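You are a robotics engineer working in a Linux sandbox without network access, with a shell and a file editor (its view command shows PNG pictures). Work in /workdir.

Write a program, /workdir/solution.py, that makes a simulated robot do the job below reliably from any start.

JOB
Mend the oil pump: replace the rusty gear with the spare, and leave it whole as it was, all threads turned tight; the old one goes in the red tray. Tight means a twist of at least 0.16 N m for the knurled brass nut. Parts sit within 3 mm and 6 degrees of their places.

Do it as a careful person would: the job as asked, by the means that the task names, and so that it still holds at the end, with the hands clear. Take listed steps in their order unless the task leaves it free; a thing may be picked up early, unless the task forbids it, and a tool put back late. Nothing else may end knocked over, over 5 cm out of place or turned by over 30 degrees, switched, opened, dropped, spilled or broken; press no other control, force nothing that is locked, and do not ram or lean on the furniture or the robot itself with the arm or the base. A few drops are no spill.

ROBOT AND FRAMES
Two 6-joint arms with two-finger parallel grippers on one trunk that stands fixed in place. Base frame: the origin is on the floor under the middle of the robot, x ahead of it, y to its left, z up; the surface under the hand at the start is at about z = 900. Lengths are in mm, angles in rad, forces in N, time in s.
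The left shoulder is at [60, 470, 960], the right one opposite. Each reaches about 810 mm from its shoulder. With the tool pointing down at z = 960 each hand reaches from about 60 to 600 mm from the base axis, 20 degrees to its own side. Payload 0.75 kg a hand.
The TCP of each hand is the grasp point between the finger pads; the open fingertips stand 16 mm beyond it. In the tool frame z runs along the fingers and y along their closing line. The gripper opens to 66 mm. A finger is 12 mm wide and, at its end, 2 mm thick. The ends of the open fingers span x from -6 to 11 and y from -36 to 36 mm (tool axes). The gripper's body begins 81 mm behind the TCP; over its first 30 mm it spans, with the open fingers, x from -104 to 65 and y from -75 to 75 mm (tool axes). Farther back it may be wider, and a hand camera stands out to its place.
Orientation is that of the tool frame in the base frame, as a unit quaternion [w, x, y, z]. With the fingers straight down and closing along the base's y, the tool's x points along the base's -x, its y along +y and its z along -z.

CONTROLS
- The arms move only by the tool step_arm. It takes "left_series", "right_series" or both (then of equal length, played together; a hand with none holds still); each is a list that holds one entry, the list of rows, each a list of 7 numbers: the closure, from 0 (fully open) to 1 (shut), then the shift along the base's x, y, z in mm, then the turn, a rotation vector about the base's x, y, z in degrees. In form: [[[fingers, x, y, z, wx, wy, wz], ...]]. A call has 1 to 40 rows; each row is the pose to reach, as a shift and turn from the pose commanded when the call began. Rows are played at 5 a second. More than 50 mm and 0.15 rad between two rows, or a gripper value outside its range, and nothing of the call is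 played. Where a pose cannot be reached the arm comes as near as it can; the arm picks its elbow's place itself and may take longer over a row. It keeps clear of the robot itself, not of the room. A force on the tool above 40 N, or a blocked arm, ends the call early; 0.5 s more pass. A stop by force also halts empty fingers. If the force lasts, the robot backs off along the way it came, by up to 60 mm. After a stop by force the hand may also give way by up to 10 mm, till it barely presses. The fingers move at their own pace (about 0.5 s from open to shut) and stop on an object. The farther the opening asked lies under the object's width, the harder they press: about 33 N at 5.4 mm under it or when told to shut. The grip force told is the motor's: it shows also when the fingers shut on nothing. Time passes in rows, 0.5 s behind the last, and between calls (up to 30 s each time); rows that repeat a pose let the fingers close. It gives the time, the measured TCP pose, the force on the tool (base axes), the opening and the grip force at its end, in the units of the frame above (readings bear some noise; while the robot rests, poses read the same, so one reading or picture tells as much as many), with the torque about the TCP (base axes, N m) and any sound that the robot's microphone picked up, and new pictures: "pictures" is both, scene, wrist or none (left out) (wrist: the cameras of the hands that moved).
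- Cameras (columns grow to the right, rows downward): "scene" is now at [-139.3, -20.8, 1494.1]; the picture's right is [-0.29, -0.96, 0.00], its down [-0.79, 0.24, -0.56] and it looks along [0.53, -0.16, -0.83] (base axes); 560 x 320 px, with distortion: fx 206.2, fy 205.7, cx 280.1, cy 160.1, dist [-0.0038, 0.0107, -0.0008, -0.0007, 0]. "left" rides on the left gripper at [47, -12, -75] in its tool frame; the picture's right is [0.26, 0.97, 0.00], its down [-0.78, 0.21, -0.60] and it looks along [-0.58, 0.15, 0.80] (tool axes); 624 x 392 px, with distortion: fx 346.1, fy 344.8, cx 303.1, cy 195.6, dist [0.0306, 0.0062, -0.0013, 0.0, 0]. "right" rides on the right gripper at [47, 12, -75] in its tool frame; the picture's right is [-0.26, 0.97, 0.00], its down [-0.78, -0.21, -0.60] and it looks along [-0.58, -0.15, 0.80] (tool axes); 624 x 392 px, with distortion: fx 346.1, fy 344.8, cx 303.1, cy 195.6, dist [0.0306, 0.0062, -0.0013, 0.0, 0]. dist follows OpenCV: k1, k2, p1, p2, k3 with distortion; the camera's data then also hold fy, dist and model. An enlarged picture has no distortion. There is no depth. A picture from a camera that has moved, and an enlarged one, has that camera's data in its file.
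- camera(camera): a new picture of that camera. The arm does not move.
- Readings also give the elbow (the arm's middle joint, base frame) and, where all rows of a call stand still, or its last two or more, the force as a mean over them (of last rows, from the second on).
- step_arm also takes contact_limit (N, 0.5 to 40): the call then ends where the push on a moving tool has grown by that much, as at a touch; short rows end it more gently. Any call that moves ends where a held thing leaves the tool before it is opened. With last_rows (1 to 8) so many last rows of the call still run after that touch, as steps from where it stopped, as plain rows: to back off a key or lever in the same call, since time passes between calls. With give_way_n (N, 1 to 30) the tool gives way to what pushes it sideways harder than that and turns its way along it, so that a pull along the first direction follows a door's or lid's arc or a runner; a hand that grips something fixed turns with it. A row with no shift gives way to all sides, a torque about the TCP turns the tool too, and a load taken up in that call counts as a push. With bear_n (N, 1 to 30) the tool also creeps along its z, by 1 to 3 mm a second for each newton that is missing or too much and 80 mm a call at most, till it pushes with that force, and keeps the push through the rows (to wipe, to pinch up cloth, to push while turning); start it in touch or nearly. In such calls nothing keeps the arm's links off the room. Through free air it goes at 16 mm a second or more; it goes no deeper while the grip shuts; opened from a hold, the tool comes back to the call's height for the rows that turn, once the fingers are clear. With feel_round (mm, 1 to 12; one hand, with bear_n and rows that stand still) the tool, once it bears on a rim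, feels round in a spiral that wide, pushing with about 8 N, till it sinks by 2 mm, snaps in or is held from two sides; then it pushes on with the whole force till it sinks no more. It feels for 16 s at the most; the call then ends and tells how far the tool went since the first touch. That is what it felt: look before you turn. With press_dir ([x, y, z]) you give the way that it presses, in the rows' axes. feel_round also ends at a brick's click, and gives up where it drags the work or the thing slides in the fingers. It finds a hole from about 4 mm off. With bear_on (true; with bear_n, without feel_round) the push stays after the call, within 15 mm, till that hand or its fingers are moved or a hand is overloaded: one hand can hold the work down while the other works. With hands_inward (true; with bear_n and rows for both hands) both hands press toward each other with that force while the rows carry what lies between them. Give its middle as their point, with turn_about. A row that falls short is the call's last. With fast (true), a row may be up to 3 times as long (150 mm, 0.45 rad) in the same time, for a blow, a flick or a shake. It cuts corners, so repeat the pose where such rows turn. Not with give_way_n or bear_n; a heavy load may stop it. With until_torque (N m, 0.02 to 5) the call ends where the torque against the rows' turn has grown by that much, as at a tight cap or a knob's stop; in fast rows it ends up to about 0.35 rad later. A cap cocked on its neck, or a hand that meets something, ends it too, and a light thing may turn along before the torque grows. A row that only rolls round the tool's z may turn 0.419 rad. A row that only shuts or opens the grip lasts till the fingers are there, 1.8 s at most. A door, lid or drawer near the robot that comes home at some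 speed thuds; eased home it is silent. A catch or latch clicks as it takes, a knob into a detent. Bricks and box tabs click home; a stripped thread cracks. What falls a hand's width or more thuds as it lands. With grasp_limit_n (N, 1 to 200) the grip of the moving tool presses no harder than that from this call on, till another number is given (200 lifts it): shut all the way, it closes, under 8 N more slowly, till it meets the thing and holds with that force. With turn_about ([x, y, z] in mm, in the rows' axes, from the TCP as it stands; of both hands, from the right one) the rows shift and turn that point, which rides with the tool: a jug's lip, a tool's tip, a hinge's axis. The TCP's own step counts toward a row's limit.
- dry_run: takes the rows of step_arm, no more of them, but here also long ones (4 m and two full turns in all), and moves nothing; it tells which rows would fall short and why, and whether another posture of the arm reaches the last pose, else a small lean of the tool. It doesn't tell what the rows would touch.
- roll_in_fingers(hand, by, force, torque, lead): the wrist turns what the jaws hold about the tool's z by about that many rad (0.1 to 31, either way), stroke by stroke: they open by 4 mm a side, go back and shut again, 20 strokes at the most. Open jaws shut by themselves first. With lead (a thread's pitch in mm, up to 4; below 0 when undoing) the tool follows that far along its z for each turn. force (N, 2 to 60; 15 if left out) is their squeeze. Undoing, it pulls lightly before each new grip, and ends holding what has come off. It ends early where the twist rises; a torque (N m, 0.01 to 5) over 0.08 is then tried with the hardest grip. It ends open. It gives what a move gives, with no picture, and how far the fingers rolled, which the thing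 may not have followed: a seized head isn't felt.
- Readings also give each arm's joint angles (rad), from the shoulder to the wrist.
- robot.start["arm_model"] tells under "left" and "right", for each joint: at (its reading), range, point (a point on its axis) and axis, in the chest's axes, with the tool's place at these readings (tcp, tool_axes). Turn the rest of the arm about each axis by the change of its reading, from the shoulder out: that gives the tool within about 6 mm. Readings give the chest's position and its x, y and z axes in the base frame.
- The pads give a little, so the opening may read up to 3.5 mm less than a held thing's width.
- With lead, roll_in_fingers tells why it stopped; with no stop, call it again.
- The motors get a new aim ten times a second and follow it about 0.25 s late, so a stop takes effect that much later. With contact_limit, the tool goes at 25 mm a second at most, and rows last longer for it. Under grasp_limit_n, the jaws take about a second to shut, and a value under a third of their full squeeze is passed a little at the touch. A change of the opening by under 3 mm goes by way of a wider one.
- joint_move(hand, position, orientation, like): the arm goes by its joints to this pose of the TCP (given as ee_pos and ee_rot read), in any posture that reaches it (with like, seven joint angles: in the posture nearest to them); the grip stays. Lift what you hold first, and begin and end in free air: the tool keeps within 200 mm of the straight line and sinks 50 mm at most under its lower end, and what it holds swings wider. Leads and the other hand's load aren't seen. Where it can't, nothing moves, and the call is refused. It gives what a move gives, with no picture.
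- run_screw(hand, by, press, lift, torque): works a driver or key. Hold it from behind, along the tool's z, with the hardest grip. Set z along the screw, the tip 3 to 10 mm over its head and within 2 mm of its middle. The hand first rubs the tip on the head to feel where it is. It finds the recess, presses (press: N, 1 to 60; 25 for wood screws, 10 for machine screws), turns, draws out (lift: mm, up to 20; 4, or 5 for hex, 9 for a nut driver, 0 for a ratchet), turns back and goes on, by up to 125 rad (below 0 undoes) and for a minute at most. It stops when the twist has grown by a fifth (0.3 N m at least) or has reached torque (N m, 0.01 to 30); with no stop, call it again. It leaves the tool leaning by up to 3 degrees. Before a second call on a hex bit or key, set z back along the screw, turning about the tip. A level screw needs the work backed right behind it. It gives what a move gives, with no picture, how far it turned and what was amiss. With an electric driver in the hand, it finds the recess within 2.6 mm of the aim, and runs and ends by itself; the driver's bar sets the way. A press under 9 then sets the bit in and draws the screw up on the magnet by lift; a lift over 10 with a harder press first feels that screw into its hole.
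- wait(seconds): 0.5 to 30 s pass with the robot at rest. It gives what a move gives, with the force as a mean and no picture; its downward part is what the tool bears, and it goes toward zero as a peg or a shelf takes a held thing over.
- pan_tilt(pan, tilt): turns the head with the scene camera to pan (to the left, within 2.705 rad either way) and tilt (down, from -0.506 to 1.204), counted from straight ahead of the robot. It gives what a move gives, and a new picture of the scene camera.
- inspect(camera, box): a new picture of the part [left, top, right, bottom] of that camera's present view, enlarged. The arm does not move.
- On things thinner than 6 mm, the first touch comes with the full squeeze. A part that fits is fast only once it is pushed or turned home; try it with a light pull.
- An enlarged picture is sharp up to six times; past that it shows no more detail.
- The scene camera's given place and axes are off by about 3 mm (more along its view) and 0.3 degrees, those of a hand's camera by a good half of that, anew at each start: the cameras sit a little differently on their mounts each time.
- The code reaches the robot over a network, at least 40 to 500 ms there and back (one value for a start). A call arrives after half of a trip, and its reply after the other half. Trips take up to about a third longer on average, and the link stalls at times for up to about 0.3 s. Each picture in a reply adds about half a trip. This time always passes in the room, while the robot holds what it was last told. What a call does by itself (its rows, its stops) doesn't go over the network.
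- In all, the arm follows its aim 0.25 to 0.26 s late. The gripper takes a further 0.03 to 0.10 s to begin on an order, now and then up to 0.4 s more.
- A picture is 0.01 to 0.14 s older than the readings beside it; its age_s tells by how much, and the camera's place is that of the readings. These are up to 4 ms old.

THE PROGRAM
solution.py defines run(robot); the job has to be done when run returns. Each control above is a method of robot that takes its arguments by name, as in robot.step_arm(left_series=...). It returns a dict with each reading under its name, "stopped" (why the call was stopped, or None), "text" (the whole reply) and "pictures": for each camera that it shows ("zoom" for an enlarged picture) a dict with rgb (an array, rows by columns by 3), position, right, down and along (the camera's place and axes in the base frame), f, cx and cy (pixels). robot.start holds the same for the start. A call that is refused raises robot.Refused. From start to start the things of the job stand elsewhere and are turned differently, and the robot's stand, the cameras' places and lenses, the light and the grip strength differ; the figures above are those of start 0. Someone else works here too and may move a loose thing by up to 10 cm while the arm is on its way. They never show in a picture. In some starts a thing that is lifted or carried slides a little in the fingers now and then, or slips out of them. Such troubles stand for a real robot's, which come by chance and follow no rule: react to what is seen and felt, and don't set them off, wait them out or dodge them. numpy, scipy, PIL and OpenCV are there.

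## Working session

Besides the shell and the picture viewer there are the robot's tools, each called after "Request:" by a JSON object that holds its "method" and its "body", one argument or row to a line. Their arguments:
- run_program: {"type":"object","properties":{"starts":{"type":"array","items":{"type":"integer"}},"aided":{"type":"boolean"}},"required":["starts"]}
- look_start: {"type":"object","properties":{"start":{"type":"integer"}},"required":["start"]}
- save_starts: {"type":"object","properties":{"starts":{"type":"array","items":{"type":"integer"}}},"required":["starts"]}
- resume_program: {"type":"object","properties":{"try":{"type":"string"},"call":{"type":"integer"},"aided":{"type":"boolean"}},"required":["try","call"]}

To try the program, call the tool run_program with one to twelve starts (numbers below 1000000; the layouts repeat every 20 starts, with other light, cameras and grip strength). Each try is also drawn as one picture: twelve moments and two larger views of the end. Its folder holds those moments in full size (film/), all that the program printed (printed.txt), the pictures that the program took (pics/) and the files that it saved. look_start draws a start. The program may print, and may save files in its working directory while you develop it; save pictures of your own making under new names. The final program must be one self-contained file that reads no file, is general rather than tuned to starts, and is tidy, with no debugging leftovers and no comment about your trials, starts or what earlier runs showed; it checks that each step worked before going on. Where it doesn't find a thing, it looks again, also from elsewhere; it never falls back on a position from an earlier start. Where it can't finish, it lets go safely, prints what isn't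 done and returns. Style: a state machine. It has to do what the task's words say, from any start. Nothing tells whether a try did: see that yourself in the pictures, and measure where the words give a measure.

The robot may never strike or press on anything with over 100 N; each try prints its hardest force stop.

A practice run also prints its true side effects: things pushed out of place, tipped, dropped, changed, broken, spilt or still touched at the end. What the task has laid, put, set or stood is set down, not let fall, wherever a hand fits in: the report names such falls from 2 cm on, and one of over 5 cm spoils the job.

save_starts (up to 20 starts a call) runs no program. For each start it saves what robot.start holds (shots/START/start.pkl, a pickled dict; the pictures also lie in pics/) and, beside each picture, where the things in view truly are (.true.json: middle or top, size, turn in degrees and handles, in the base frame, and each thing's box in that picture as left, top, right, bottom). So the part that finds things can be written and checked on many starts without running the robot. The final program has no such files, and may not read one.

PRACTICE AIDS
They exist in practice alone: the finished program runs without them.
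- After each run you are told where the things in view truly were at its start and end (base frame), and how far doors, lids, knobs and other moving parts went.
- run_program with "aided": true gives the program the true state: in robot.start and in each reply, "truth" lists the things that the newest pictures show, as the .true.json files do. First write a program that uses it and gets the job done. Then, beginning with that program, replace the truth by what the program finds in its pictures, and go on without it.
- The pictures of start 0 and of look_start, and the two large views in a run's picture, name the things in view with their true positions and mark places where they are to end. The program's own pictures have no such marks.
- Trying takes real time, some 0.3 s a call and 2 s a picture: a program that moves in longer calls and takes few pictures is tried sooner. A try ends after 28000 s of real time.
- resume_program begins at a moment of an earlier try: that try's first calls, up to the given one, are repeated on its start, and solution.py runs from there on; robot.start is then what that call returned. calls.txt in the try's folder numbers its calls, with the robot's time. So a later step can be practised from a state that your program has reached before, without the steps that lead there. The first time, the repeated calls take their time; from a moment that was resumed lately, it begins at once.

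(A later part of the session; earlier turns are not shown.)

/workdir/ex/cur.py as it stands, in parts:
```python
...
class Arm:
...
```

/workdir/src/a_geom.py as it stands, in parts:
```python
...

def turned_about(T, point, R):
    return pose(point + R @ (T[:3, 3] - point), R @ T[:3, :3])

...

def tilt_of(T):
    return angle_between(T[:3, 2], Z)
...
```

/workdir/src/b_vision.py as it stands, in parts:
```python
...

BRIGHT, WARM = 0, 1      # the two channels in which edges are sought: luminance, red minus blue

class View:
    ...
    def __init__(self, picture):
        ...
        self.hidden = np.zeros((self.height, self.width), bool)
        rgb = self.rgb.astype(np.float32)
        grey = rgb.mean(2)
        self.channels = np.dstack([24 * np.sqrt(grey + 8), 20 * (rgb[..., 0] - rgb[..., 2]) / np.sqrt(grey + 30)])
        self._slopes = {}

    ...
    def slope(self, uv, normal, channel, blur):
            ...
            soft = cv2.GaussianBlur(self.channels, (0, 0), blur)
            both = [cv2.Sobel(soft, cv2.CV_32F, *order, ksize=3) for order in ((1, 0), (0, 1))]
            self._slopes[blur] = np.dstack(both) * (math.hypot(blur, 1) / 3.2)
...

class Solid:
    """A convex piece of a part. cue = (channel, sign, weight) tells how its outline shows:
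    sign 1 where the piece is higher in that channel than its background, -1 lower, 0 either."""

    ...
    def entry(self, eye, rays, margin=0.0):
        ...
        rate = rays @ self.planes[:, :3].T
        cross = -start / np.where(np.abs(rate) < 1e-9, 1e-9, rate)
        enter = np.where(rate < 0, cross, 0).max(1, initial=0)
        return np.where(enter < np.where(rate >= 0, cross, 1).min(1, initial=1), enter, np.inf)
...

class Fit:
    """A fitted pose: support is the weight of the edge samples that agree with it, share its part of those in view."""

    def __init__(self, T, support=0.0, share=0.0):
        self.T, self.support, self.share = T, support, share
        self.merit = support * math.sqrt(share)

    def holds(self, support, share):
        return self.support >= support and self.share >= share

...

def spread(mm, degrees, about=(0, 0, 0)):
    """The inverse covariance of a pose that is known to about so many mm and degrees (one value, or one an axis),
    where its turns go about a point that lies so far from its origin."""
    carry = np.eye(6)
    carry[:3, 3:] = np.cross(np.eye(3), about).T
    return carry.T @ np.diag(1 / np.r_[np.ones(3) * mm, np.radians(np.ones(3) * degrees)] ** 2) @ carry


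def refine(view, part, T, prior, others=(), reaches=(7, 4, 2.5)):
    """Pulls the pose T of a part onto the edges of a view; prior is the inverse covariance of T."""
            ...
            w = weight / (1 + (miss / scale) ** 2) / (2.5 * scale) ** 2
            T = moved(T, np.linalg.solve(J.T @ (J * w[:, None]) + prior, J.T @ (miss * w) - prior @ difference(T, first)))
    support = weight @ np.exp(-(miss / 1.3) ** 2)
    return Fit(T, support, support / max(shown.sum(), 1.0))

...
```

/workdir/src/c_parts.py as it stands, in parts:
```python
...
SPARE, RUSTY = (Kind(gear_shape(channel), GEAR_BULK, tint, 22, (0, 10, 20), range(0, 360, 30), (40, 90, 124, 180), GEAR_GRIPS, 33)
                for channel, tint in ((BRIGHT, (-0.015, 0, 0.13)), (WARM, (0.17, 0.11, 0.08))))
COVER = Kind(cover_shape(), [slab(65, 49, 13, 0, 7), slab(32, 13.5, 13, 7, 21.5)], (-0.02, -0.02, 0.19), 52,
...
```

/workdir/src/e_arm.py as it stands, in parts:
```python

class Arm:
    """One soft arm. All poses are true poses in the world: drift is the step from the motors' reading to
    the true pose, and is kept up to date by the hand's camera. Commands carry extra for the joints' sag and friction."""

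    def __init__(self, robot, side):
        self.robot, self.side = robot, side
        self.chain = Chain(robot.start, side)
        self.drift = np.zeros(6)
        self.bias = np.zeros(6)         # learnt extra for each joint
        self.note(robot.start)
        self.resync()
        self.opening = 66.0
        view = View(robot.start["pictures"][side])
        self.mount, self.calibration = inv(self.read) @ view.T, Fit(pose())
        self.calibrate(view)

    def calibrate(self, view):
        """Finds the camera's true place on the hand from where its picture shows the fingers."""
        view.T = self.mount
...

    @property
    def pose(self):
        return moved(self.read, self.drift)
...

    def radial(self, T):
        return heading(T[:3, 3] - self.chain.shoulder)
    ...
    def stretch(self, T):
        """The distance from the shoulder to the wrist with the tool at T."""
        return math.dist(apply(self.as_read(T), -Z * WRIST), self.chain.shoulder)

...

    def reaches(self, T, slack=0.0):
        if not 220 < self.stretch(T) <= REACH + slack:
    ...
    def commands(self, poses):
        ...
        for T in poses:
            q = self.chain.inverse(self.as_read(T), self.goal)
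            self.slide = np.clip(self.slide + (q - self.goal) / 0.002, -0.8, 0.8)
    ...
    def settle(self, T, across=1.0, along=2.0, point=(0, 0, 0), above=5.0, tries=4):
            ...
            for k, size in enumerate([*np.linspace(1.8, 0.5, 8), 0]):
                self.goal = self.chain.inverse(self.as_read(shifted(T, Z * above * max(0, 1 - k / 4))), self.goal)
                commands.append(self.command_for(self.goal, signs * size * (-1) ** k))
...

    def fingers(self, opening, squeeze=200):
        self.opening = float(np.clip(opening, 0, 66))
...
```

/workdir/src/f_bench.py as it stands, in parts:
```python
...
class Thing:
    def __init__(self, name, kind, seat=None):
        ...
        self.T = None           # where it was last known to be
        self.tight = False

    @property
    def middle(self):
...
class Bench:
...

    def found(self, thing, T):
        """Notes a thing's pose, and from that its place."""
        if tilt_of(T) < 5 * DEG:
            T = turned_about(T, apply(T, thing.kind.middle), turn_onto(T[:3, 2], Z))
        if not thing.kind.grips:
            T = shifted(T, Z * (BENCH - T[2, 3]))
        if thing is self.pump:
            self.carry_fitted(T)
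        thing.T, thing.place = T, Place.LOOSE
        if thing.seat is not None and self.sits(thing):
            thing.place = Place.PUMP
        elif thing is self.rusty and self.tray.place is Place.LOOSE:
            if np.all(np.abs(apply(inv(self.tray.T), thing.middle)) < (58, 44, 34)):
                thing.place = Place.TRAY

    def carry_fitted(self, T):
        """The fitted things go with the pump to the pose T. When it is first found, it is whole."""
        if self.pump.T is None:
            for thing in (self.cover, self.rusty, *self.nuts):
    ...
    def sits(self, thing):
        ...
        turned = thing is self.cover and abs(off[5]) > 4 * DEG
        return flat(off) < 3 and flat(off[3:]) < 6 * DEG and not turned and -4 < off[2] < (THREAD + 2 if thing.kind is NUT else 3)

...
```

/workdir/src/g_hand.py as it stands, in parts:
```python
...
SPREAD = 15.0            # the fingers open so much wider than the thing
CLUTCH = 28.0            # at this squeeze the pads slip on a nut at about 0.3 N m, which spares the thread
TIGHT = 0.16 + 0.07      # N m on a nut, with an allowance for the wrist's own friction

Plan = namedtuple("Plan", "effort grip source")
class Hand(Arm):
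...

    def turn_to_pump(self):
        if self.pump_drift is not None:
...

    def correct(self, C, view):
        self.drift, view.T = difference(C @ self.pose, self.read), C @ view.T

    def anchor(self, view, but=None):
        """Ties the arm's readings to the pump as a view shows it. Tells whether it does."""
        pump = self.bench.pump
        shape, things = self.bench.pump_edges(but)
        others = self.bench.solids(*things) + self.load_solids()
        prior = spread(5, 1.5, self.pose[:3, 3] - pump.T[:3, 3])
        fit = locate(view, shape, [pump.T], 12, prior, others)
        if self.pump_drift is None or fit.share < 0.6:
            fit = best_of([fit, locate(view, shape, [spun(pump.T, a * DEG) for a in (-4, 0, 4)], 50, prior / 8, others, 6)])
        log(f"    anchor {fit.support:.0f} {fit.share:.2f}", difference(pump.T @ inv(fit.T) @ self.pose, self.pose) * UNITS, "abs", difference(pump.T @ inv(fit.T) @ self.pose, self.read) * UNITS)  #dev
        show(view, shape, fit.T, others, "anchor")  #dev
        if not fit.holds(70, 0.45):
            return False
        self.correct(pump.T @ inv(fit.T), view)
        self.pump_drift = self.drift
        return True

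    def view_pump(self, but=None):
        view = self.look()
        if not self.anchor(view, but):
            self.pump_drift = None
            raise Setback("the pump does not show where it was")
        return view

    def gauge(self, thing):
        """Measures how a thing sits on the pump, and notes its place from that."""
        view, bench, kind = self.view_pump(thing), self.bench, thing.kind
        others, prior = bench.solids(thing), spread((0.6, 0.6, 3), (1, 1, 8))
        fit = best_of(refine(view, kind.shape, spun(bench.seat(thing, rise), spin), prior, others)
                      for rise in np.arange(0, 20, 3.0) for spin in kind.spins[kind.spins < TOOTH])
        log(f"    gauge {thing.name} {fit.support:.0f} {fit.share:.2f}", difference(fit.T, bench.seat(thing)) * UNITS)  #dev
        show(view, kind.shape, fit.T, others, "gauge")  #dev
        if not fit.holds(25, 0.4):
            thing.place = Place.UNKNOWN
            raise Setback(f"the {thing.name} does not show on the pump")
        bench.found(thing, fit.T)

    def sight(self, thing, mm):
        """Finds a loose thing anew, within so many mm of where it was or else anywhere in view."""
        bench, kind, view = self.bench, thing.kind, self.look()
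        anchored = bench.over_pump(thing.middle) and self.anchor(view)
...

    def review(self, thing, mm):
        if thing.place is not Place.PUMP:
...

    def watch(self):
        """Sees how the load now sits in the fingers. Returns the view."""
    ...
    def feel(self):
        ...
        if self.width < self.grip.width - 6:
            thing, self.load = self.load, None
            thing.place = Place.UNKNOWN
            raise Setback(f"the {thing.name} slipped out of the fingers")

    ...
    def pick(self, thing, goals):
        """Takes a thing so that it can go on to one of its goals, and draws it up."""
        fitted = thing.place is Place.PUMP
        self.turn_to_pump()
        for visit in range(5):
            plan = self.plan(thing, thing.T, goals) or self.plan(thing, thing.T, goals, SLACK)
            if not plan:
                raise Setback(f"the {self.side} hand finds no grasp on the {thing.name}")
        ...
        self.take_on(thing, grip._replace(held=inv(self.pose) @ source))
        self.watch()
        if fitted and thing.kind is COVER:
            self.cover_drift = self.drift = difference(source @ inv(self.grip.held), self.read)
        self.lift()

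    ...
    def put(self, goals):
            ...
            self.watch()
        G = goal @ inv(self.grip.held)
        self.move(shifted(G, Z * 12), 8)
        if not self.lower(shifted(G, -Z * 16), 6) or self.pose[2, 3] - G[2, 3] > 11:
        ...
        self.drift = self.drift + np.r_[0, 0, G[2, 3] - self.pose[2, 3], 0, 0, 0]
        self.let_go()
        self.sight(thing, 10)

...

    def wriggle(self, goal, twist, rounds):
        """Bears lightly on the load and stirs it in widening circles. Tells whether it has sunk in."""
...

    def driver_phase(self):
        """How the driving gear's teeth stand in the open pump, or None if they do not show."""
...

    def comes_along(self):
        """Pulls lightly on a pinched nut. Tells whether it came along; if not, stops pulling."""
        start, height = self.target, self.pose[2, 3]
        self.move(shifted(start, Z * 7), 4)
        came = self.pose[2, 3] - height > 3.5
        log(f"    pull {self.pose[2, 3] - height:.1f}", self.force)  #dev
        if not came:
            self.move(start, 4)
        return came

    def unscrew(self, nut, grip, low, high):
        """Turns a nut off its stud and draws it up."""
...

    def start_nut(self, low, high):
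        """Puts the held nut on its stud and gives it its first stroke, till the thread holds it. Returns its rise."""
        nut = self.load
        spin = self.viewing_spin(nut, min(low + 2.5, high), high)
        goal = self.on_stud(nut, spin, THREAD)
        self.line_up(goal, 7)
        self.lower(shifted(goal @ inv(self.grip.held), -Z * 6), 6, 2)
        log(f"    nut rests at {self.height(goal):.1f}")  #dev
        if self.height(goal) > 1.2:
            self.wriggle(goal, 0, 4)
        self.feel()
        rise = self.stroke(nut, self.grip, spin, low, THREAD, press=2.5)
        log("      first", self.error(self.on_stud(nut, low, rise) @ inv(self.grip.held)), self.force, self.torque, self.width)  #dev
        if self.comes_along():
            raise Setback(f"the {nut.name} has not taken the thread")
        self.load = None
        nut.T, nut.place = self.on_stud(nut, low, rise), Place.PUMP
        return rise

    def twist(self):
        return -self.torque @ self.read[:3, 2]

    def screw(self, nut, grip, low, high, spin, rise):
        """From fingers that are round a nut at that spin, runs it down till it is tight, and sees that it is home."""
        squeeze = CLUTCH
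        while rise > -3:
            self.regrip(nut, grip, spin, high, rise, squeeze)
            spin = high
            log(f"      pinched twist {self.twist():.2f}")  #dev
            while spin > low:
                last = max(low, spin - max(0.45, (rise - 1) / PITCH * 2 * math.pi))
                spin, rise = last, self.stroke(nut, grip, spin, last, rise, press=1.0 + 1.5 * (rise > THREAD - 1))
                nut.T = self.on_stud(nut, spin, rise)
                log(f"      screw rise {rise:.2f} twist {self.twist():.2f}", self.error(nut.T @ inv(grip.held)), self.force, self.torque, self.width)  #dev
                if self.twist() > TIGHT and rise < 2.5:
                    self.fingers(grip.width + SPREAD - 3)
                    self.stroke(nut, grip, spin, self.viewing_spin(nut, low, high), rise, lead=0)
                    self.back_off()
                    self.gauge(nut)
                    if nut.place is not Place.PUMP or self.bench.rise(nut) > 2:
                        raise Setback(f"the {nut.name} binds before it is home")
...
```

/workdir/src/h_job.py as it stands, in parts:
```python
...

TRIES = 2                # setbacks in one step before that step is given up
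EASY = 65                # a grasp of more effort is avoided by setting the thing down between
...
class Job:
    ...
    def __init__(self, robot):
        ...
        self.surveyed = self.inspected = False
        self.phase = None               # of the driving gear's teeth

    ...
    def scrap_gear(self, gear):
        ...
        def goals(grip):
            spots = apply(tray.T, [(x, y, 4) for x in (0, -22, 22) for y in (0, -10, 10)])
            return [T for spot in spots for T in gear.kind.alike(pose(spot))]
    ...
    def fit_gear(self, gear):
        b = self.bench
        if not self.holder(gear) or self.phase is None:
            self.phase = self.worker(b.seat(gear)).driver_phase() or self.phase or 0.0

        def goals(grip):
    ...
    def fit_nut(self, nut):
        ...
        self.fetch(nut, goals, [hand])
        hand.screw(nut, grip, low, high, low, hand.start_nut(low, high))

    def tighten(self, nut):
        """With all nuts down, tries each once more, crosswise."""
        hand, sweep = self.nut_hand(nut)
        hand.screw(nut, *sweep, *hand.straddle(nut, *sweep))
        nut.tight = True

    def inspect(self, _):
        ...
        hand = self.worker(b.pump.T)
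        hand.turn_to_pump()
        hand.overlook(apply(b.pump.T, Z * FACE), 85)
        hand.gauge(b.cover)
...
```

View /tmp/m.jpg

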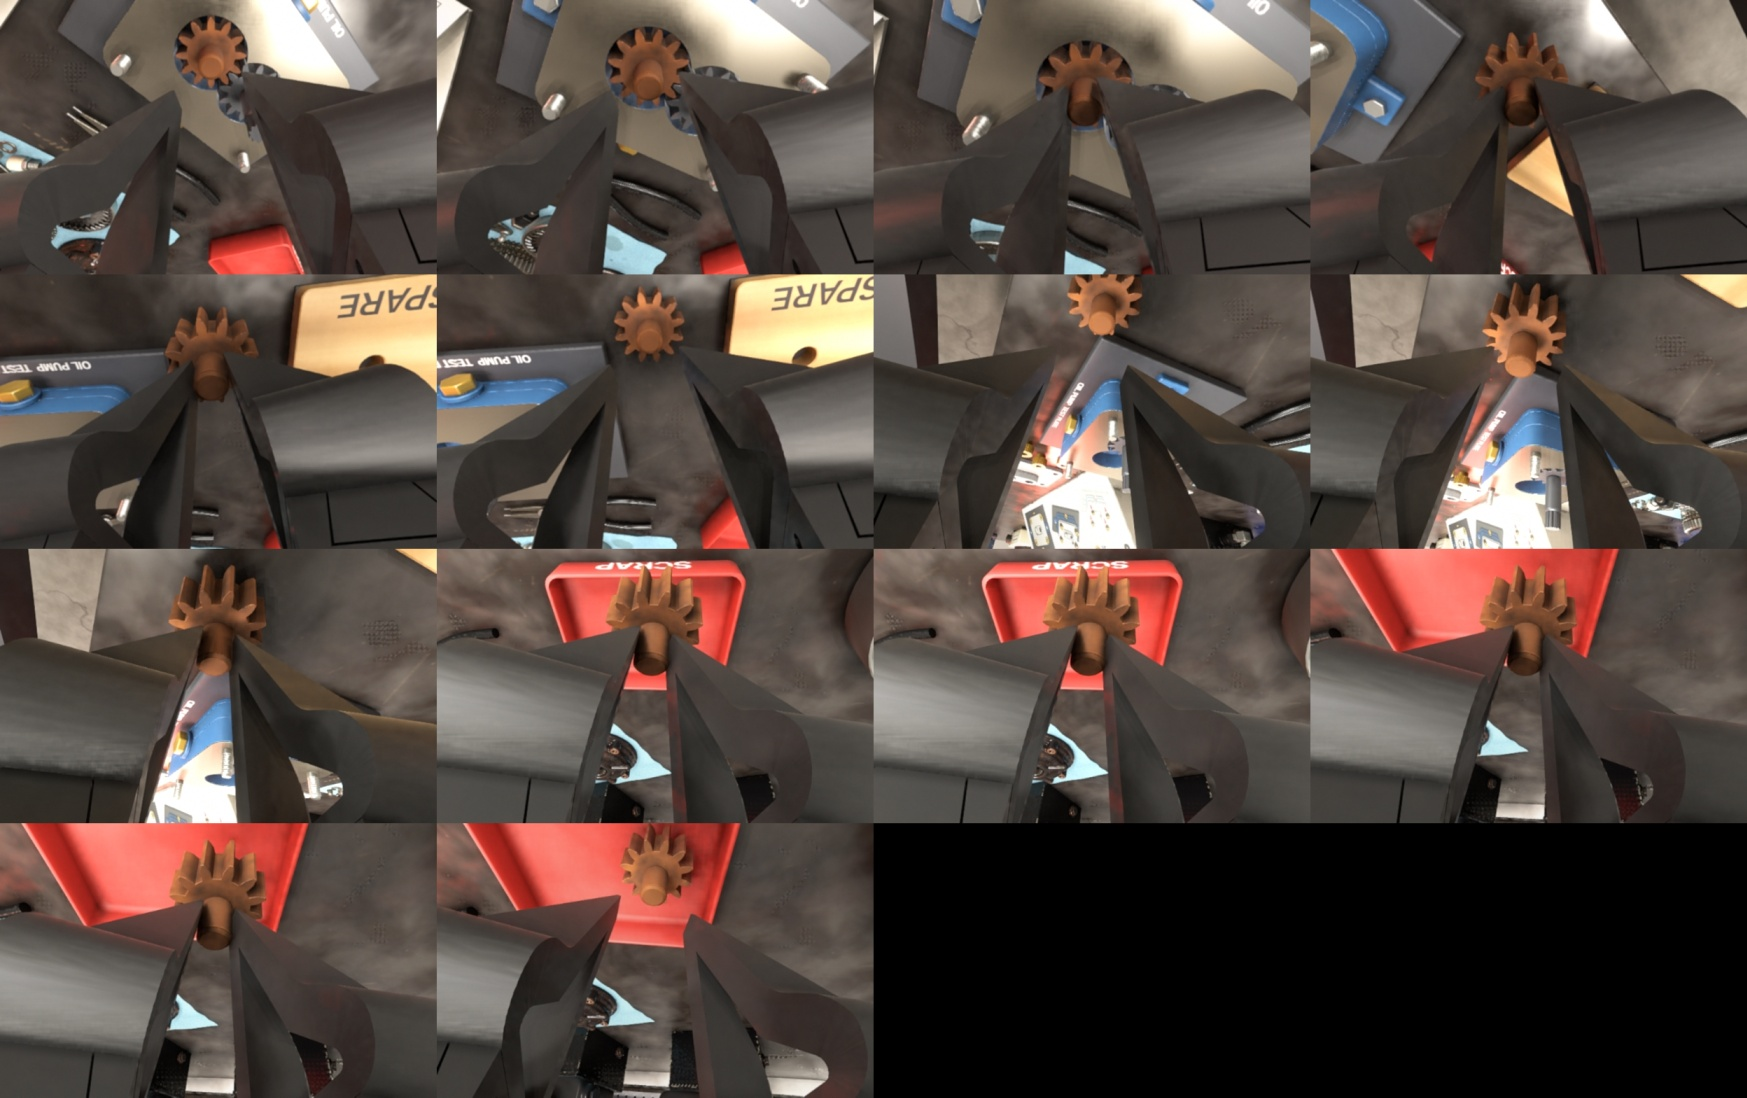

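```bash
cd /workdir && cat > /tmp/t.py <<'E'
import sys; sys.path.insert(0,'/workdir')
from rp import *
run='014_start2'
def variants(rgb):
    r,g,b=rgb.astype(np.float32).transpose(2,0,1); n=np.sqrt((r+g+b)/3+30)
    return {'warm':20*(r-b)/n,'yellow':40*(g-b)/n,'orange':40*np.minimum(r-g,1.5*(g-b))/n,'orange2':40*np.minimum(.8*(r-g),1.2*(g-b))/n}
for c,ck in ((368,365),(371,365),(389,365),(393,365),(396,365),(418,421),(374,365),(377,365),(399,365),(402,365),(405,365),(407,365)):
    job,h=hand_at(run,c,ck); b=job.bench; v=h.look(); s=''
    if c in(368,371): h.anchor(v); T=b.seat(b.rusty)
    elif c in (389,393,396): T=pose([330,0,900])
    elif c==418: T=pose([580,186,904])
    else: T=h.pose@grips((0,0,41),13.8,[0 if c<390 else 16])[0].held
    for name,ch in variants(v.rgb).items():
        v.channels[...,1]=ch; v._slopes={}
        f=locate(v,RUSTY.shape,[spun(T,a) for a in RUSTY.spins],40,spread((5,5,4),(3,3,10)),b.solids(b.rusty,b.cover,b.tray) if c<372 else ())
        s+=f' {name} {f.support:.0f} {f.share:.2f} {difference(f.T,T)[:3].round()}'
    print(c,s)
E
python /tmp/t.py
```

```text
368  warm 127 0.67 [-1. -1.  3.] yellow 120 0.64 [-1. -1.  2.] orange 130 0.67 [-1. -1.  3.] orange2 128 0.67 [-1. -1.  2.]
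371  warm 128 0.64 [-1. -1.  1.] yellow 127 0.65 [-1. -1.  1.] orange 130 0.66 [-1. -1.  1.] orange2 128 0.65 [-1. -1.  1.]
389  warm 145 0.65 [ 2. -0.  2.] yellow 138 0.63 [ 2. -0.  2.] orange 146 0.65 [ 2. -0.  2.] orange2 143 0.64 [ 2. -0.  2.]
393  warm 119 0.64 [ 2. 12. -4.] yellow 119 0.64 [ 2. 12. -4.] orange 123 0.66 [ 2. 13. -4.] orange2 122 0.65 [ 2. 13. -4.]
396  warm 141 0.57 [ 3. 10. -4.] yellow 140 0.57 [ 3. 10. -4.] orange 146 0.59 [ 3. 10. -4.] orange2 143 0.58 [ 3. 10. -4.]
418  warm 32 0.15 [-6. -5. -7.] yellow 135 0.61 [-1.  2. -1.] orange 140 0.63 [-1.  2. -1.] orange2 137 0.62 [-1.  2. -1.]
374  warm 75 0.54 [0. 1. 0.] yellow 70 0.50 [ 0.  1. -0.] orange 78 0.57 [ 0.  1. -0.] orange2 76 0.55 [ 0.  1. -0.]
377  warm 71 0.52 [0. 1. 1.] yellow 66 0.48 [0. 1. 1.] orange 71 0.51 [0. 1. 1.] orange2 70 0.50 [0. 1. 1.]
399  warm 90 0.49 [-0. -1.  1.] yellow 80 0.44 [ 0. -1.  1.] orange 90 0.49 [-0. -1.  1.] orange2 85 0.46 [-0. -1.  1.]
402  warm 33 0.13 [-3.  7. -9.] yellow 66 0.37 [ 1. -1.  0.] orange 72 0.40 [ 1. -1.  0.] orange2 69 0.38 [ 1. -1.  0.]
405  warm 32 0.13 [-0. 10. -5.] yellow 72 0.40 [ 1. -1.  0.] orange 77 0.43 [ 1. -1.  0.] orange2 75 0.42 [ 1. -1.  0.]
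407  warm 32 0.14 [ 0. 10. -5.] yellow 72 0.40 [ 1. -1.  0.] orange 78 0.44 [ 1. -1.  0.] orange2 74 0.42 [ 1. -1.  0.]
```

```bash
cd /workdir && cp -r src src_v1 && cat sub.py && python - <<'E'
import pickle,glob
for r in sorted(glob.glob('/workdir/runs/*/log.pkl')):
    L=pickle.load(open(r,'rb')); f=[x[2].get('right_gripper_force',0) for x in L]+[x[2].get('left_gripper_force',0) for x in L]
    if max(f)>5: print(r.split('/')[-2],max(f),end='; ')
E
grep -n "drift" mock.py src/*.py | cut -c1-170; cat mock.py
```

```text
def sub(f,a,b,n=1):
    f='/workdir/src/'+f if '/' not in f else f
    s=open(f).read(); assert s.count(a)>=1,(f,a); assert n==0 or s.count(a)==1,('many',f,a); open(f,'w').write(s.replace(a,b))
def between(f,a,b,new):
    f='/workdir/src/'+f if '/' not in f else f
    s=open(f).read(); i=s.index(a); j=s.index(b,i+1) if b else len(s); open(f,'w').write(s[:i]+new+s[j:])
005_start12 26.4; 005_start3 26.5; 007_start12 33.1; 007_start3 32.7; 008_start1 26.8; 008_start18 26.7; 008_start3 33.7; 009_start3 33.4; 009_start7 25.5; 010_start3 33.7; 010_start7 25.4; 013_start2 33.7; 014_start2 34.2; mock.py:28:def anchor(self,view,but=None): self.pump_drift=self.drift; return True
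src/e_arm.py:4:    """One soft arm. All poses are true poses in the world: drift is the step from the motors' reading to
src/e_arm.py:10:        self.drift = np.zeros(6)
src/e_arm.py:48:        return moved(self.read, self.drift)
src/e_arm.py:52:        return moved(self.chain.forward(self.goal)[0], self.drift)
src/e_arm.py:55:        return moved(T, -self.drift)
src/g_hand.py:21:        self.pump_drift = None          # as it was last found at the pump
src/g_hand.py:22:        self.cover_drift = None         # as it was when the hand took the cover off: a held cover hides the pump
src/g_hand.py:116:        if self.pump_drift is not None:
src/g_hand.py:117:            self.drift = self.pump_drift
src/g_hand.py:125:        self.drift, view.T = difference(C @ self.pose, self.read), C @ view.T
src/g_hand.py:134:        if self.pump_drift is None or fit.share < 0.6:
src/g_hand.py:141:        self.pump_drift = self.drift
src/g_hand.py:147:            self.pump_drift = None
src/g_hand.py:282:            self.cover_drift = self.drift = difference(source @ inv(self.grip.held), self.read)
src/g_hand.py:303:        self.drift = self.drift + np.r_[0, 0, G[2, 3] - self.pose[2, 3], 0, 0, 0]
src/g_hand.py:315:        if self.load.kind is COVER and self.cover_drift is not None:
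src/g_hand.py:316:            self.drift = self.cover_drift
src/h_job.py:247:        if hand.pump_drift is None and not hand.load:
src/h_job.py:261:        for hand in sorted(self.hands, key=lambda hand: flat(seat - hand.chain.shoulder) - 60 * (hand.pump_drift is not None)):
import sys,time,inspect
from dev import *
import builtins
TR=pickle.load(open('truth.pkl','rb')); LEAF=pickle.load(open('leaf.pkl','rb')); UNITS=np.r_[1,1,1,[1/DEG]*3]
import dev
V='-v' in sys.argv
def _log(*a):
    if V or (a and isinstance(a[0],str) and a[0].startswith('  ') and a[0][2]!=' '): builtins.print(*a)
dev.log=_log; dev.UNITS=UNITS; dev.log_state=lambda j,s,t: builtins.print('==',s.name,t.name if t else '',round(time.process_time())) if V else None
class Fake:
    Refused=KeyError
    def __init__(s,n): s.start=pickle.load(open(f'shots/{n}/start.pkl','rb')); s.n=n; s.rows=0; s.worst=(99,)
def commands(self,poses):
    for T in poses:
        q=self.chain.inverse(T,self.goal); F=self.chain.forward(q)[0]
        if np.abs(q-self.goal).max()>0.6 or np.abs(difference(F,T)[:3]).max()>1 or np.any(q<self.chain.range[:,0]) or np.any(q>self.chain.range[:,1]): builtins.print('   BAD',self.side,inspect.stack()[2].function,T[:3,3],q,self.goal,self.stretch(T))
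        self.goal=q; self.robot.rows+=1
        if inspect.stack()[2].function=='travel' and self.bench.pump.T is not None:
            c=self.clearance(gripper_bulk(T,self.width),self.bench.solids())
            if c<self.robot.worst[0]: self.robot.worst=(round(c,1),self.side,T[:3,3].round())
    return []
def play(self,c,**k):
    self.q=self.goal; self.read=self.command=self.chain.forward(self.q)[0]; self.robot.rows+=3.5
    if self.opening>0: self.width=self.opening
def pinch(self,thing,grip,squeeze=0): self.width=grip.width-1; self.opening=0; self.robot.rows+=8
def lower(self,T,push,step=3):
    f=inspect.stack()[1].function; self.move(shifted(T,Z*(16 if f=='put' else 6))); self.robot.rows+=30; return True
def anchor(self,view,but=None): self.pump_drift=self.drift; return True
Hand.commands=commands; Hand.play=play; Hand.pinch=pinch; Hand.lower=lower; Hand.anchor=anchor; Hand.look=lambda s:None
Hand.settle=lambda s,T,*a,**k:s.move(T); Hand.gauge=lambda s,t:s.bench.found(t,t.T); Hand.sight=lambda s,t,mm:None; Hand.watch=lambda s:s.feel()
Hand.get_in_step=lambda s:None; dev.show=lambda *a:None; Hand.calibrate=lambda s,v:None; Hand.comes_along=lambda s:inspect.stack()[1].function=='unscrew'; Hand.twist=lambda s:.3*(inspect.stack()[1].frame.f_locals['rise']<0)
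def dp(s): s.overlook(apply(s.bench.pump.T,Z*FACE),75); return .1
Hand.driver_phase=dp
def scan(b,th):
    t=TR[b.robot.n]; n={'pump':'oil pump body','block':'spare part block'}.get(th.name,th.name)
    if n=='leaflet': b.found(th,LEAF[b.robot.n][0]); return True
    if n not in t: return False
    T=truth_pose(t[n],900)
    if t[n].get('tilt'): T=th.kind.resting(T[:3,3],turn(level(t[n]['yaw']*DEG)*40*DEG))
    b.found(th,T); return True
def chart(b):
    f=f'runs/011_start{b.robot.n}/pics/003_scene.png'
    if os.path.exists(f): b.scene=View(loadpic(f)); return chart0(b)
    b.ground=Map(View(loadpic('runs/011_start0/pics/003_scene.png')),BENCH); b.ground.tints*=0; x=b.pump.T[0,3]
    b.edge=LEAF[b.robot.n][1]
chart0=Bench.chart; Bench.scan=scan; Bench.chart=chart; Bench.face=lambda *a:None
for n in [int(a) for a in sys.argv[1:] if a!='-v']:
    print('######',n); r=Fake(n); t0=time.process_time(); Job(r).run(); print('   sim',round(r.rows/5),'cpu',round(time.process_time()-t0),'worst',r.worst)
```

```bash
cd /workdir && cat > /tmp/e.py <<'E'
import sys; sys.path.insert(0,'/workdir')
from sub import *
# geometry
sub('a_geom.py','''def turned_about(T, point, R):''','''def carry(offset):
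    """Takes a small step of a pose to the step of a point that rides with it at that offset."""
    C = np.eye(6)
    C[:3, 3:] = np.cross(np.eye(3), offset).T
    return C


def variances(mm, degrees):
    """The covariance of a pose that is known to about so many mm and degrees (one value, or one an axis)."""
    return np.diag(np.r_[np.ones(3) * mm, np.radians(np.ones(3) * degrees)] ** 2)


def turned_about(T, point, R):''')
sub('a_geom.py','''def tilt_of(T):''','''def upright(T, z):
    return pose([*T[:2, 3], z], turn_onto(T[:3, 2], Z) @ T[:3, :3])


def tilt_of(T):''')
# vision
sub('b_vision.py','BRIGHT, WARM = 0, 1      # the two channels in which edges are sought: luminance, red minus blue',
 'BRIGHT, WARM, ORANGE = range(3)      # the channels in which edges are sought')
between('b_vision.py','        rgb = self.rgb.astype(np.float32)\n        grey','        self._slopes = {}','''        r, g, b = self.rgb.astype(np.float32).transpose(2, 0, 1)
        grey = (r + g + b) / 3
        self.channels = np.dstack([24 * np.sqrt(grey + 8), 20 * (r - b) / np.sqrt(grey + 30),
                                   40 * np.minimum(r - g, 1.5 * (g - b)) / np.sqrt(grey + 30)])
''')
between('b_vision.py','            both = [cv2.Sobel','\n\nclass Solid','''            self._slopes[blur] = [cv2.Sobel(soft, cv2.CV_32F, *order, ksize=3) * (math.hypot(blur, 1) / 3.2) for order in ((1, 0), (0, 1))]
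        uv, samples = uv.astype(np.float32), np.arange(len(uv))
        across, down = (cv2.remap(g, uv[..., 0], uv[..., 1], cv2.INTER_LINEAR)[samples, :, channel.astype(int)] for g in self._slopes[blur])
        return -(across * normal[:, :1] + down * normal[:, 1:])
''')
sub('b_vision.py','''        cross = -start / np.where(np.abs(rate) < 1e-9, 1e-9, rate)
''','''        rate[np.abs(rate) < 1e-9] = 1e-9
        cross = -start / rate
''')
between('b_vision.py','class Fit:','    def holds','''class Fit:
    """A fitted pose: support is the weight of the edge samples that agree with it, share its part of those in view,
    and information the inverse covariance that these samples give it."""

    def __init__(self, T, support=0.0, share=0.0, information=None):
        self.T, self.support, self.share, self.information = T, support, share, information
        self.merit = support * math.sqrt(share)

''')
between('b_vision.py','def spread(','def refine','''def spread(mm, degrees, about=(0, 0, 0)):
    """The inverse of variances, for a pose whose turns go about a point that lies so far from its origin."""
    return carry(about).T @ np.linalg.inv(variances(mm, degrees)) @ carry(about)


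''')
sub('b_vision.py','''            T = moved(T, np.linalg.solve(J.T @ (J * w[:, None]) + prior, J.T @ (miss * w) - prior @ difference(T, first)))
''','''            information = J.T @ (J * w[:, None])
            T = moved(T, np.linalg.solve(information + prior, J.T @ (miss * w) - prior @ difference(T, first)))
''')
sub('b_vision.py','return Fit(T, support, support / max(shown.sum(), 1.0))','return Fit(T, support, support / max(shown.sum(), 1.0), information)')
sub('c_parts.py','(WARM, (0.17, 0.11, 0.08))','(ORANGE, (0.17, 0.11, 0.08))')
# arm
between('e_arm.py','class Arm:','    def calibrate','''class Arm:
    """One soft arm. All poses are true poses in the world. The motors' readings are off by errors, an offset of each
    joint and a shift of the whole arm, which a Kalman filter learns from what the hand's camera shows.
    Commands carry extra for the joints' sag and friction."""

    def __init__(self, robot, side):
        self.robot, self.side = robot, side
        self.chain = Chain(robot.start, side)
        self.bias = np.zeros(6)         # learnt extra for each joint
        self.opening = 66.0
        self.forget()
        self.note(robot.start)
        self.resync()
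        view = View(robot.start["pictures"][side])
        self.mount, self.calibration = inv(self.read) @ view.T, Fit(pose())
        self.calibrate(view)

''')
between('e_arm.py','    @property\n    def pose','    def radial','''    def forget(self):
        """Starts the filter from what is known without a look: the errors turn the tool more than they shift it."""
        self.errors, self.doubt = np.zeros(9), np.diag([(1.5 * DEG) ** 2] * 6 + [0] * 3)
        q = self.joints_for(pose(self.chain.shoulder + 450 * X, attitude(0)))
        self.weigh_in(self.sensitivity(q)[:3], np.zeros(3), 4.0 ** 2 * np.eye(3))
        self.doubt[6:, 6:] = 3.0 ** 2 * np.eye(3)

    def sensitivity(self, q):
        return np.c_[self.chain.forward(q + self.errors[:6])[1], np.eye(6, 3)]

    def weigh_in(self, H, miss, noise):
        """One step of the filter. A miss that is far larger than expected widens the doubt first."""
        self.doubt *= max(1.0, miss @ np.linalg.solve(H @ self.doubt @ H.T + noise, miss) / 16)
        gain = self.doubt @ H.T @ np.linalg.inv(H @ self.doubt @ H.T + noise)
        self.errors, self.doubt = self.errors + gain @ miss, self.doubt - gain @ H @ self.doubt

    def learn(self, view, fit, T, leeway):
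        """The view shows at fit.T a thing that truly is at T, to within the covariance leeway. Corrects the errors
        and the view's pose."""
        H = carry(fit.T[:3, 3] - self.pose[:3, 3]) @ self.sensitivity(self.q)
        self.weigh_in(H, difference(T, fit.T), 4 * np.linalg.inv(fit.information + spread(50, 30)) + leeway)
        view.T = self.pose @ self.mount

    def pose_at(self, q):
        return shifted(self.chain.forward(q + self.errors[:6])[0], self.errors[6:])

    def joints_for(self, T, near=None):
        near = [self.radial(T), 0.3, 0.9, 0, 1.8, -self.roll(T)] if near is None else near + self.errors[:6]
        return self.chain.inverse(shifted(T, -self.errors[6:]), near) - self.errors[:6]

    @property
    def pose(self):
        return self.pose_at(self.q)

    @property
    def target(self):
        return self.pose_at(self.goal)

''')
between('e_arm.py','        return math.dist(apply(self.as_read','    def reaches','''        return math.dist(apply(T, -Z * WRIST), self.chain.shoulder + self.errors[6:])

''')
sub('e_arm.py','q = self.chain.inverse(self.as_read(T), self.goal)','q = self.joints_for(T, self.goal)')
sub('e_arm.py','self.goal = self.chain.inverse(self.as_read(shifted(T, Z * above * max(0, 1 - k / 4))), self.goal)','self.goal = self.joints_for(shifted(T, Z * above * max(0, 1 - k / 4)), self.goal)')
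between('e_arm.py','    def lower(','    def fingers','''    def probe(self, mm, firmly=7.0):
        """Goes up or down by so many mm in small steps. Tells whether something resists before that:
        a stiff posture shows this in the force, a soft one in how far the tool stays behind."""
        for T in self.line(shifted(self.target, Z * mm), 2.5):
            before = self.pose[2, 3]
            self.play(self.commands([T]))
            gone, lag, push = np.sign(mm) * np.array([self.pose[2, 3] - before, self.error(T)[2], -self.force[2]])
            log(f"      probe {self.pose[2, 3]:.1f} gone {gone:.1f} lag {lag:.1f} push {push:.1f}", self.error(T)[:2])  #dev
            if push > 1.6 * firmly or (gone < 1 and lag + push / 3 > firmly):
                return True
        return False

    def relax(self):
        """Stops pressing on what the tool has met."""
        self.goal, self.slide = self.q, np.zeros(6)
        self.play([self.command_for(self.goal, self.slide)])

''')
# bench
between('f_bench.py','    def found(','    def carry_fitted','''    def found(self, thing, T):
        """Notes a thing's pose, and from that its place."""
        if tilt_of(T) < 5 * DEG:
            T = turned_about(T, apply(T, thing.kind.middle), turn_onto(T[:3, 2], Z))
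        if not thing.kind.grips:
            T = upright(T, BENCH)
        if thing is self.pump:
            self.carry_fitted(T)
        thing.T, thing.place = T, Place.LOOSE
        if thing.seat is not None and self.sits(thing):
            play = np.array([1, 1, 0]) * (thing is self.cover)
            off = np.clip(T[:3, 3] - self.seat(thing)[:3, 3], -play, play + Z * THREAD * (thing.kind is NUT))
            thing.T, thing.place = pose(self.seat(thing)[:3, 3] + off, upright(T, 0)[:3, :3]), Place.PUMP
        elif thing is self.rusty and self.tray.place is Place.LOOSE:
            if np.all(np.abs(apply(inv(self.tray.T), thing.middle)) < (58, 44, 34)):
                thing.place = Place.TRAY

''')
sub('f_bench.py','''-4 < off[2] < (THREAD + 2 if thing.kind is NUT else 3)''','''-7 < off[2] < (THREAD + 5 if thing.kind is NUT else 4)''')
# hand
sub('g_hand.py','''CLUTCH = 28.0            # at this squeeze the pads slip on a nut at about 0.3 N m, which spares the thread
TIGHT = 0.16 + 0.07      # N m on a nut, with an allowance for the wrist's own friction
''','''CLUTCH = 32.0            # at this squeeze the pads slip on a nut before its thread suffers
SNUG = 0.11              # N m on a nut that has met its seat,
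TIGHT = 0.16 + 0.06      # and on a tight one, with an allowance for the wrist's own friction
GUESS = 4.5              # how far a nut's rise may be misjudged in a picture
''')
between('g_hand.py','        self.pump_drift = None          # as','\n    # ----','''        self.acquainted = False         # whether its readings have been tied to the pump
''')
sub('g_hand.py','''        self.bias = np.zeros(6)
        solids''','''        self.bias = np.zeros(6)
        self.doubt = self.doubt + np.diag(np.r_[np.radians([0.05, 0.05, 0.07, 0.12, 0.12, 0.15]), [0.3] * 3] ** 2)
        solids''')
between('g_hand.py','    def turn_to_pump','    # ----','')
between('g_hand.py','    def correct(','    def review','''    def anchor(self, view, but=None):
        """Ties the arm's readings to the pump as a view shows it. Tells whether it does."""
        pump = self.bench.pump
        shape, things = self.bench.pump_edges(but)
        others = self.bench.solids(*things) + self.load_solids()
        prior = spread(3, 1, self.pose[:3, 3] - pump.T[:3, 3])
        fit = best_of([refine(view, shape, pump.T, prior, others, (7, 4, 3, 2)), locate(view, shape, [pump.T], 12, prior, others)])
        if not self.acquainted or fit.share < 0.5:
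            fit = best_of([fit, locate(view, shape, [spun(pump.T, a * DEG) for a in (-4, 0, 4)], 50, prior / 16, others, 6)])
        seen, before = pump.T @ inv(fit.T) @ self.pose, self.pose  #dev
        show(view, shape, fit.T, others, "anchor")  #dev
        if not fit.holds(70, 0.42):
            log(f"    anchor {fit.support:.0f} {fit.share:.2f} FAILS")  #dev
            return False
        self.learn(view, fit, pump.T, variances(0.2, 0.1))
        log(f"    anchor {fit.support:.0f} {fit.share:.2f} saw", difference(seen, before) * UNITS, "took", difference(self.pose, before) * UNITS)  #dev
        self.acquainted = True
        return True

    def view_pump(self, but=None):
        view = self.look()
        if not self.anchor(view, but):
            self.acquainted = False
            raise Setback("the pump does not show where it was")
        return view

    def gauge(self, thing):
        """Measures how a thing sits on the pump, and notes its place from that. A nut keeps the rise
        that its turns were counted to, if the picture agrees."""
        view, bench, kind = self.view_pump(thing), self.bench, thing.kind
        others, prior = bench.solids(thing), spread((0.6, 0.6, 3), (1, 1, 8))
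        fit = best_of(refine(view, kind.shape, spun(bench.seat(thing, rise), spin), prior, others)
                      for rise in np.arange(0, 20, 3.0) for spin in kind.spins[kind.spins < TOOTH])
        log(f"    gauge {thing.name} {fit.support:.0f} {fit.share:.2f}", difference(fit.T, bench.seat(thing)) * UNITS)  #dev
        show(view, kind.shape, fit.T, others, "gauge")  #dev
        if not fit.holds(25, 0.4):
            thing.place = Place.UNKNOWN
            raise Setback(f"the {thing.name} does not show on the pump")
        if not (kind is NUT and thing.place is Place.PUMP and math.dist(fit.T[:3, 3], thing.T[:3, 3]) < GUESS):
            thing.counted = False
            bench.found(thing, fit.T)

    def sight(self, thing, mm):
        """Finds a loose thing anew, within so many mm of where it was or else anywhere in view.
        One that stands upright also tells the hand its height and tilt."""
        bench, kind, view = self.bench, thing.kind, self.look()
        if bench.over_pump(thing.middle):
            self.anchor(view)
        pixels = mm * view.f[0] / math.dist(view.T[:3, 3], thing.middle)
        guesses = [spun(thing.T, spin) for spin in kind.spins[kind.spins < TOOTH]]
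        tilt = 8 if tilt_of(thing.T) > 5 * DEG else 2.5
        others = bench.solids(thing) + self.load_solids()
        fit = locate(view, kind.shape, guesses, pixels, spread((10, 10, 4), (tilt, tilt, 10)), others)
        log(f"    sight {thing.name} {fit.support:.0f} {fit.share:.2f}", difference(fit.T, thing.T) * UNITS)  #dev
        show(view, kind.shape, fit.T, (), "sight")  #dev
        if fit.share < 0.5 and kind.grips:
            fit = best_of([fit, bench.identify(view, thing, thing.middle, 20, (4, 2.5))])
        if not fit.holds(40, 0.42):
            if self.load or not bench.search(view, thing, lambda point: view, (4, 2.5), 3):
                thing.place = Place.UNKNOWN
                raise Setback(f"the {thing.name} is not where it was")
            return
        T, in_hand = fit.T, inv(self.pose) @ fit.T
        floor = bench.floor_under(T[:3, 3], bench.solids(thing)) if kind.grips else BENCH
        if tilt_of(T) < 9 * DEG and abs(T[2, 3] - floor) < 12:
            before = self.pose  #dev
            self.learn(view, fit, upright(T, floor), variances((200, 200, 0.5), (0.3, 0.3, 90)))
            T = refine(view, kind.shape, upright(self.pose @ in_hand, floor), spread((10, 10, 0.4), (0.3, 0.3, 10)), others).T
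            log("      took", difference(self.pose, before) * UNITS, "thing", difference(T, thing.T) * UNITS)  #dev
        bench.found(thing, T)

''')
between('g_hand.py','    def watch(','    # ----','''    def watch(self, fresh=False):
        """Sees how the load sits in the fingers, which changes when it is freshly taken or slides. Returns the view."""
        self.feel()
        view, kind = self.look(), self.load.kind
        T, pinch = self.pose @ self.grip.held, apply(self.pose, (2, 0, 8))
        axes = np.kron(np.eye(2), self.pose[:3, :3])
        prior = axes @ spread(1, (1, 1.5, 3), np.array([2, 0, 8]) - self.grip.held[:3, 3]) @ axes.T
        fit = refine(view, kind.shape, T, prior * (1 if fresh else 16), reaches=(9, 6, 4, 2.5) if fresh else (4, 2.5))
        kept = fit  #dev
        slid = refine(view, kind.shape, T, prior / 9, reaches=(9, 6, 4, 2.5))
        if slid.share < 0.7:
            guesses = [turned_about(spun(T, spin), pinch, turn(self.pose[:3, 1] * swing * DEG))
                       for swing in (-24, -12, 0, 12, 24) for spin in kind.spins[kind.spins < TOOTH]]
            slid = best_of([slid, locate(view, kind.shape, guesses, 30, prior / 16)])
        if slid.merit > 1.25 * fit.merit:
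            fit = slid
        log(f"    watch {self.load.name} {kept.support:.0f} {kept.share:.2f} slid {slid.support:.0f} {slid.share:.2f}", difference(inv(self.pose) @ fit.T, self.grip.held) * UNITS)  #dev
        show(view, kind.shape, fit.T, (), "watch")  #dev
        if fit.holds(20, 0.35):
            self.grip = self.grip._replace(held=inv(self.pose) @ fit.T)
        return view

''')
sub('g_hand.py','''        thing, self.load = self.load, None
        T = self.pose @ self.grip.held
''','''        self.relax()
        thing, self.load = self.load, None
        T = self.pose @ self.grip.held
''')
sub('g_hand.py','''        fitted = thing.place is Place.PUMP
        self.turn_to_pump()
''','')
sub('g_hand.py','''        self.watch()
        if fitted and thing.kind is COVER:
            self.cover_drift = self.drift = difference(source @ inv(self.grip.held), self.read)
''','''        self.watch(fresh=True)
''')
between('g_hand.py','        G = goal @ inv(self.grip.held)\n        self.move(shifted(G, Z * 12), 8)','        self.let_go()\n        self.sight','''        self.move(shifted(goal @ inv(self.grip.held), Z * 12), 6)
        if not self.probe(-32) or self.height(goal) > 10:
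            raise Setback(f"the {thing.name} met nothing to rest on where it should")
        self.feel()
''')
sub('g_hand.py','''        self.turn_to_pump()
        if self.load.kind is COVER and self.cover_drift is not None:
            self.drift = self.cover_drift
''','')
between('g_hand.py','    def wriggle(','    def driver_phase','''    def depth(self, goal):
        """How far under its goal the load is now being pressed."""
        return goal[2, 3] - (self.target @ self.grip.held)[2, 3]

    def wriggle(self, goal, twist, rounds):
        """Keeps bearing on the load and stirs it in widening circles. Tells whether it has sunk in."""
        start, pressed = self.height(goal), shifted(goal, -Z * self.depth(goal))
        for k in range(rounds):
            turns = k + np.arange(1, 11) / 10
            stirred = [spun(shifted(pressed, (0.8 + 0.8 * s) * level(2 * math.pi * s)), twist * s * math.sin(4.2 * math.pi * s)) for s in turns]
            self.play(self.commands([T @ inv(self.grip.held) for T in stirred]))
            log("      wriggle", k, (self.pose @ self.grip.held)[:3, 3] - goal[:3, 3], self.force)  #dev
            if self.height(goal) < start - 1.8:
                break
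        self.move(pressed @ inv(self.grip.held), 2)
        return self.height(goal) < start - 1.8

    def insert(self, goal, entry, twist):
        """Lowers the load into its seat on the pump, and lets go once it is home."""
        thing = self.load
        self.line_up(goal, entry + 4)
        for _ in range(8):
            self.probe(min(self.depth(goal) - 12, -1))
            self.feel()
            log(f"    insert rests at {self.height(goal):.1f}")  #dev
            if self.height(goal) < 3.5:
                self.let_go()
                if thing.kind is COVER:
                    self.overlook(goal[:3, 3], 85)
                self.gauge(thing)
                if thing.place is not Place.PUMP:
                    raise Setback(f"the {thing.name} does not sit home")
                return
            if not self.wriggle(goal, twist, 6):
                break
        raise Setback(f"the {thing.name} catches {self.height(goal):.0f} mm over its seat")

''')
sub('g_hand.py','        self.turn_to_pump()\n','',0)
between('g_hand.py','    def comes_along(','    def unscrew','''    def comes_along(self):
        """Pulls lightly on a pinched nut. Tells whether it came along; if not, stops pulling."""
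        self.relax()
        held = self.probe(12, 9)
        if held:
            self.relax()
        return not held

''')
between('g_hand.py','    def start_nut(',None,'''    def start_nut(self, low, high):
        """Puts the held nut on its stud and gives it its first stroke, till the thread holds it. Returns its rise."""
        nut = self.load
        spin = self.viewing_spin(nut, min(low + 2.5, high), high)
        goal = self.on_stud(nut, spin, THREAD)
        self.line_up(goal, 7)
        self.probe(-18)
        log(f"    nut rests at {self.height(goal):.1f}")  #dev
        if self.height(goal) > 0.5:
            self.wriggle(goal, 0, 4)
        self.feel()
        rise = self.stroke(nut, self.grip, spin, low, THREAD, press=self.depth(goal))
        log("      first", self.error(self.on_stud(nut, low, rise) @ inv(self.grip.held)), self.force, self.torque, self.width)  #dev
        if self.comes_along():
            raise Setback(f"the {nut.name} has not taken the thread")
        self.load = None
        nut.T, nut.place, nut.counted = self.on_stud(nut, low, rise), Place.PUMP, True
        return rise

    def twist(self):
        return -self.torque @ self.read[:3, 2]

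    def run_down(self, nut, grip, low, high, spin, rise, enough):
        """Turns a nut on till its twist is enough: in long strokes while it cannot meet its seat, then in short
        steps. Where the nut rolls toward the pads' edge, they take it anew. Returns the last spin."""
        doubt = 1.2 if nut.counted else GUESS
        while rise > -doubt - 1.5:
            self.regrip(nut, grip, spin, high, rise, CLUTCH)
            spin, rolled = high, 0.0
            while spin > low and rolled < 3.5:
                step = 0.15 if self.twist() > 0.06 else max(0.35, (rise - doubt) / PITCH * 2 * math.pi)
                last = max(low, spin - step)
                spin, rise = last, self.stroke(nut, grip, spin, last, rise, press=1.0 + 1.5 * (rise > THREAD - 1))
                nut.T = self.on_stud(nut, spin, rise)
                rolled = abs(self.error(nut.T @ inv(grip.held)) @ self.pose[:3, 0])
                log(f"      screw rise {rise:.2f} twist {self.twist():.2f} rolled {rolled:.1f}", self.error(nut.T @ inv(grip.held)), self.force, self.width)  #dev
                if self.twist() > enough:
                    return spin
        raise Setback(f"the {nut.name} does not get tight")

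    def screw(self, nut, grip, low, high, spin, rise, enough):
        """From fingers that are round a nut at that spin, runs it down and sees that it is home.
        One that binds on the way is taken off again."""
        spin = self.run_down(nut, grip, low, high, spin, rise, enough)
        self.fingers(grip.width + SPREAD - 3)
        self.stroke(nut, grip, spin, self.viewing_spin(nut, low, high), self.bench.rise(nut), lead=0)
        self.back_off()
        if self.bench.rise(nut) < (1.2 if nut.counted else GUESS):
            nut.T, nut.counted = self.bench.seat(nut), True
        self.gauge(nut)
        if nut.place is not Place.PUMP:
            raise Setback(f"the {nut.name} is not on its stud")
        if enough == TIGHT and self.bench.rise(nut) > GUESS:
            self.unscrew(nut, grip, low, high)
            raise Setback(f"the {nut.name} binds before it is home")
''')
sub('f_bench.py','''        self.tight = False
''','''        self.tight = False
        self.counted = True     # whether a nut's rise on its stud is known from its turns
''')
sub('h_job.py','hand.screw(nut, grip, low, high, low, hand.start_nut(low, high))','hand.screw(nut, grip, low, high, low, hand.start_nut(low, high), SNUG)')
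sub('h_job.py','''        """With all nuts down, tries each once more, crosswise."""''','''        """With all nuts down, turns each tight, crosswise."""''')
sub('h_job.py','''*hand.straddle(nut, *sweep))
        nut.tight = True''','''*hand.straddle(nut, *sweep), TIGHT)
        nut.tight = True''')
sub('h_job.py','        hand.turn_to_pump()\n','')
sub('h_job.py','if hand.pump_drift is None and not hand.load:','if not hand.acquainted and not hand.load:')
sub('h_job.py','60 * (hand.pump_drift is not None)','60 * hand.acquainted')
sub('h_job.py','''        if not self.holder(gear) or self.phase is None:
            self.phase = self.worker(b.seat(gear)).driver_phase() or self.phase or 0.0
''','''        if not self.holder(gear):
            self.phase = self.worker(b.seat(gear)).driver_phase() or self.phase
''')
sub('h_job.py','self.phase = None               #','self.phase = 0.0                #')
sub('h_job.py','for x in (0, -22, 22) for y in (0, -10, 10)])','for x in (0, -14, 14) for y in (0, -6, 6)])')
sub('h_job.py','TRIES = 2 ','TRIES = 4 ')
E
python /tmp/e.py && python build.py ex/full.py && grep -n "drift\|as_read\|lower(" src/*.py
```

```text
src/h_job.py:50:                getattr(self, state.name.lower())(thing)
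```

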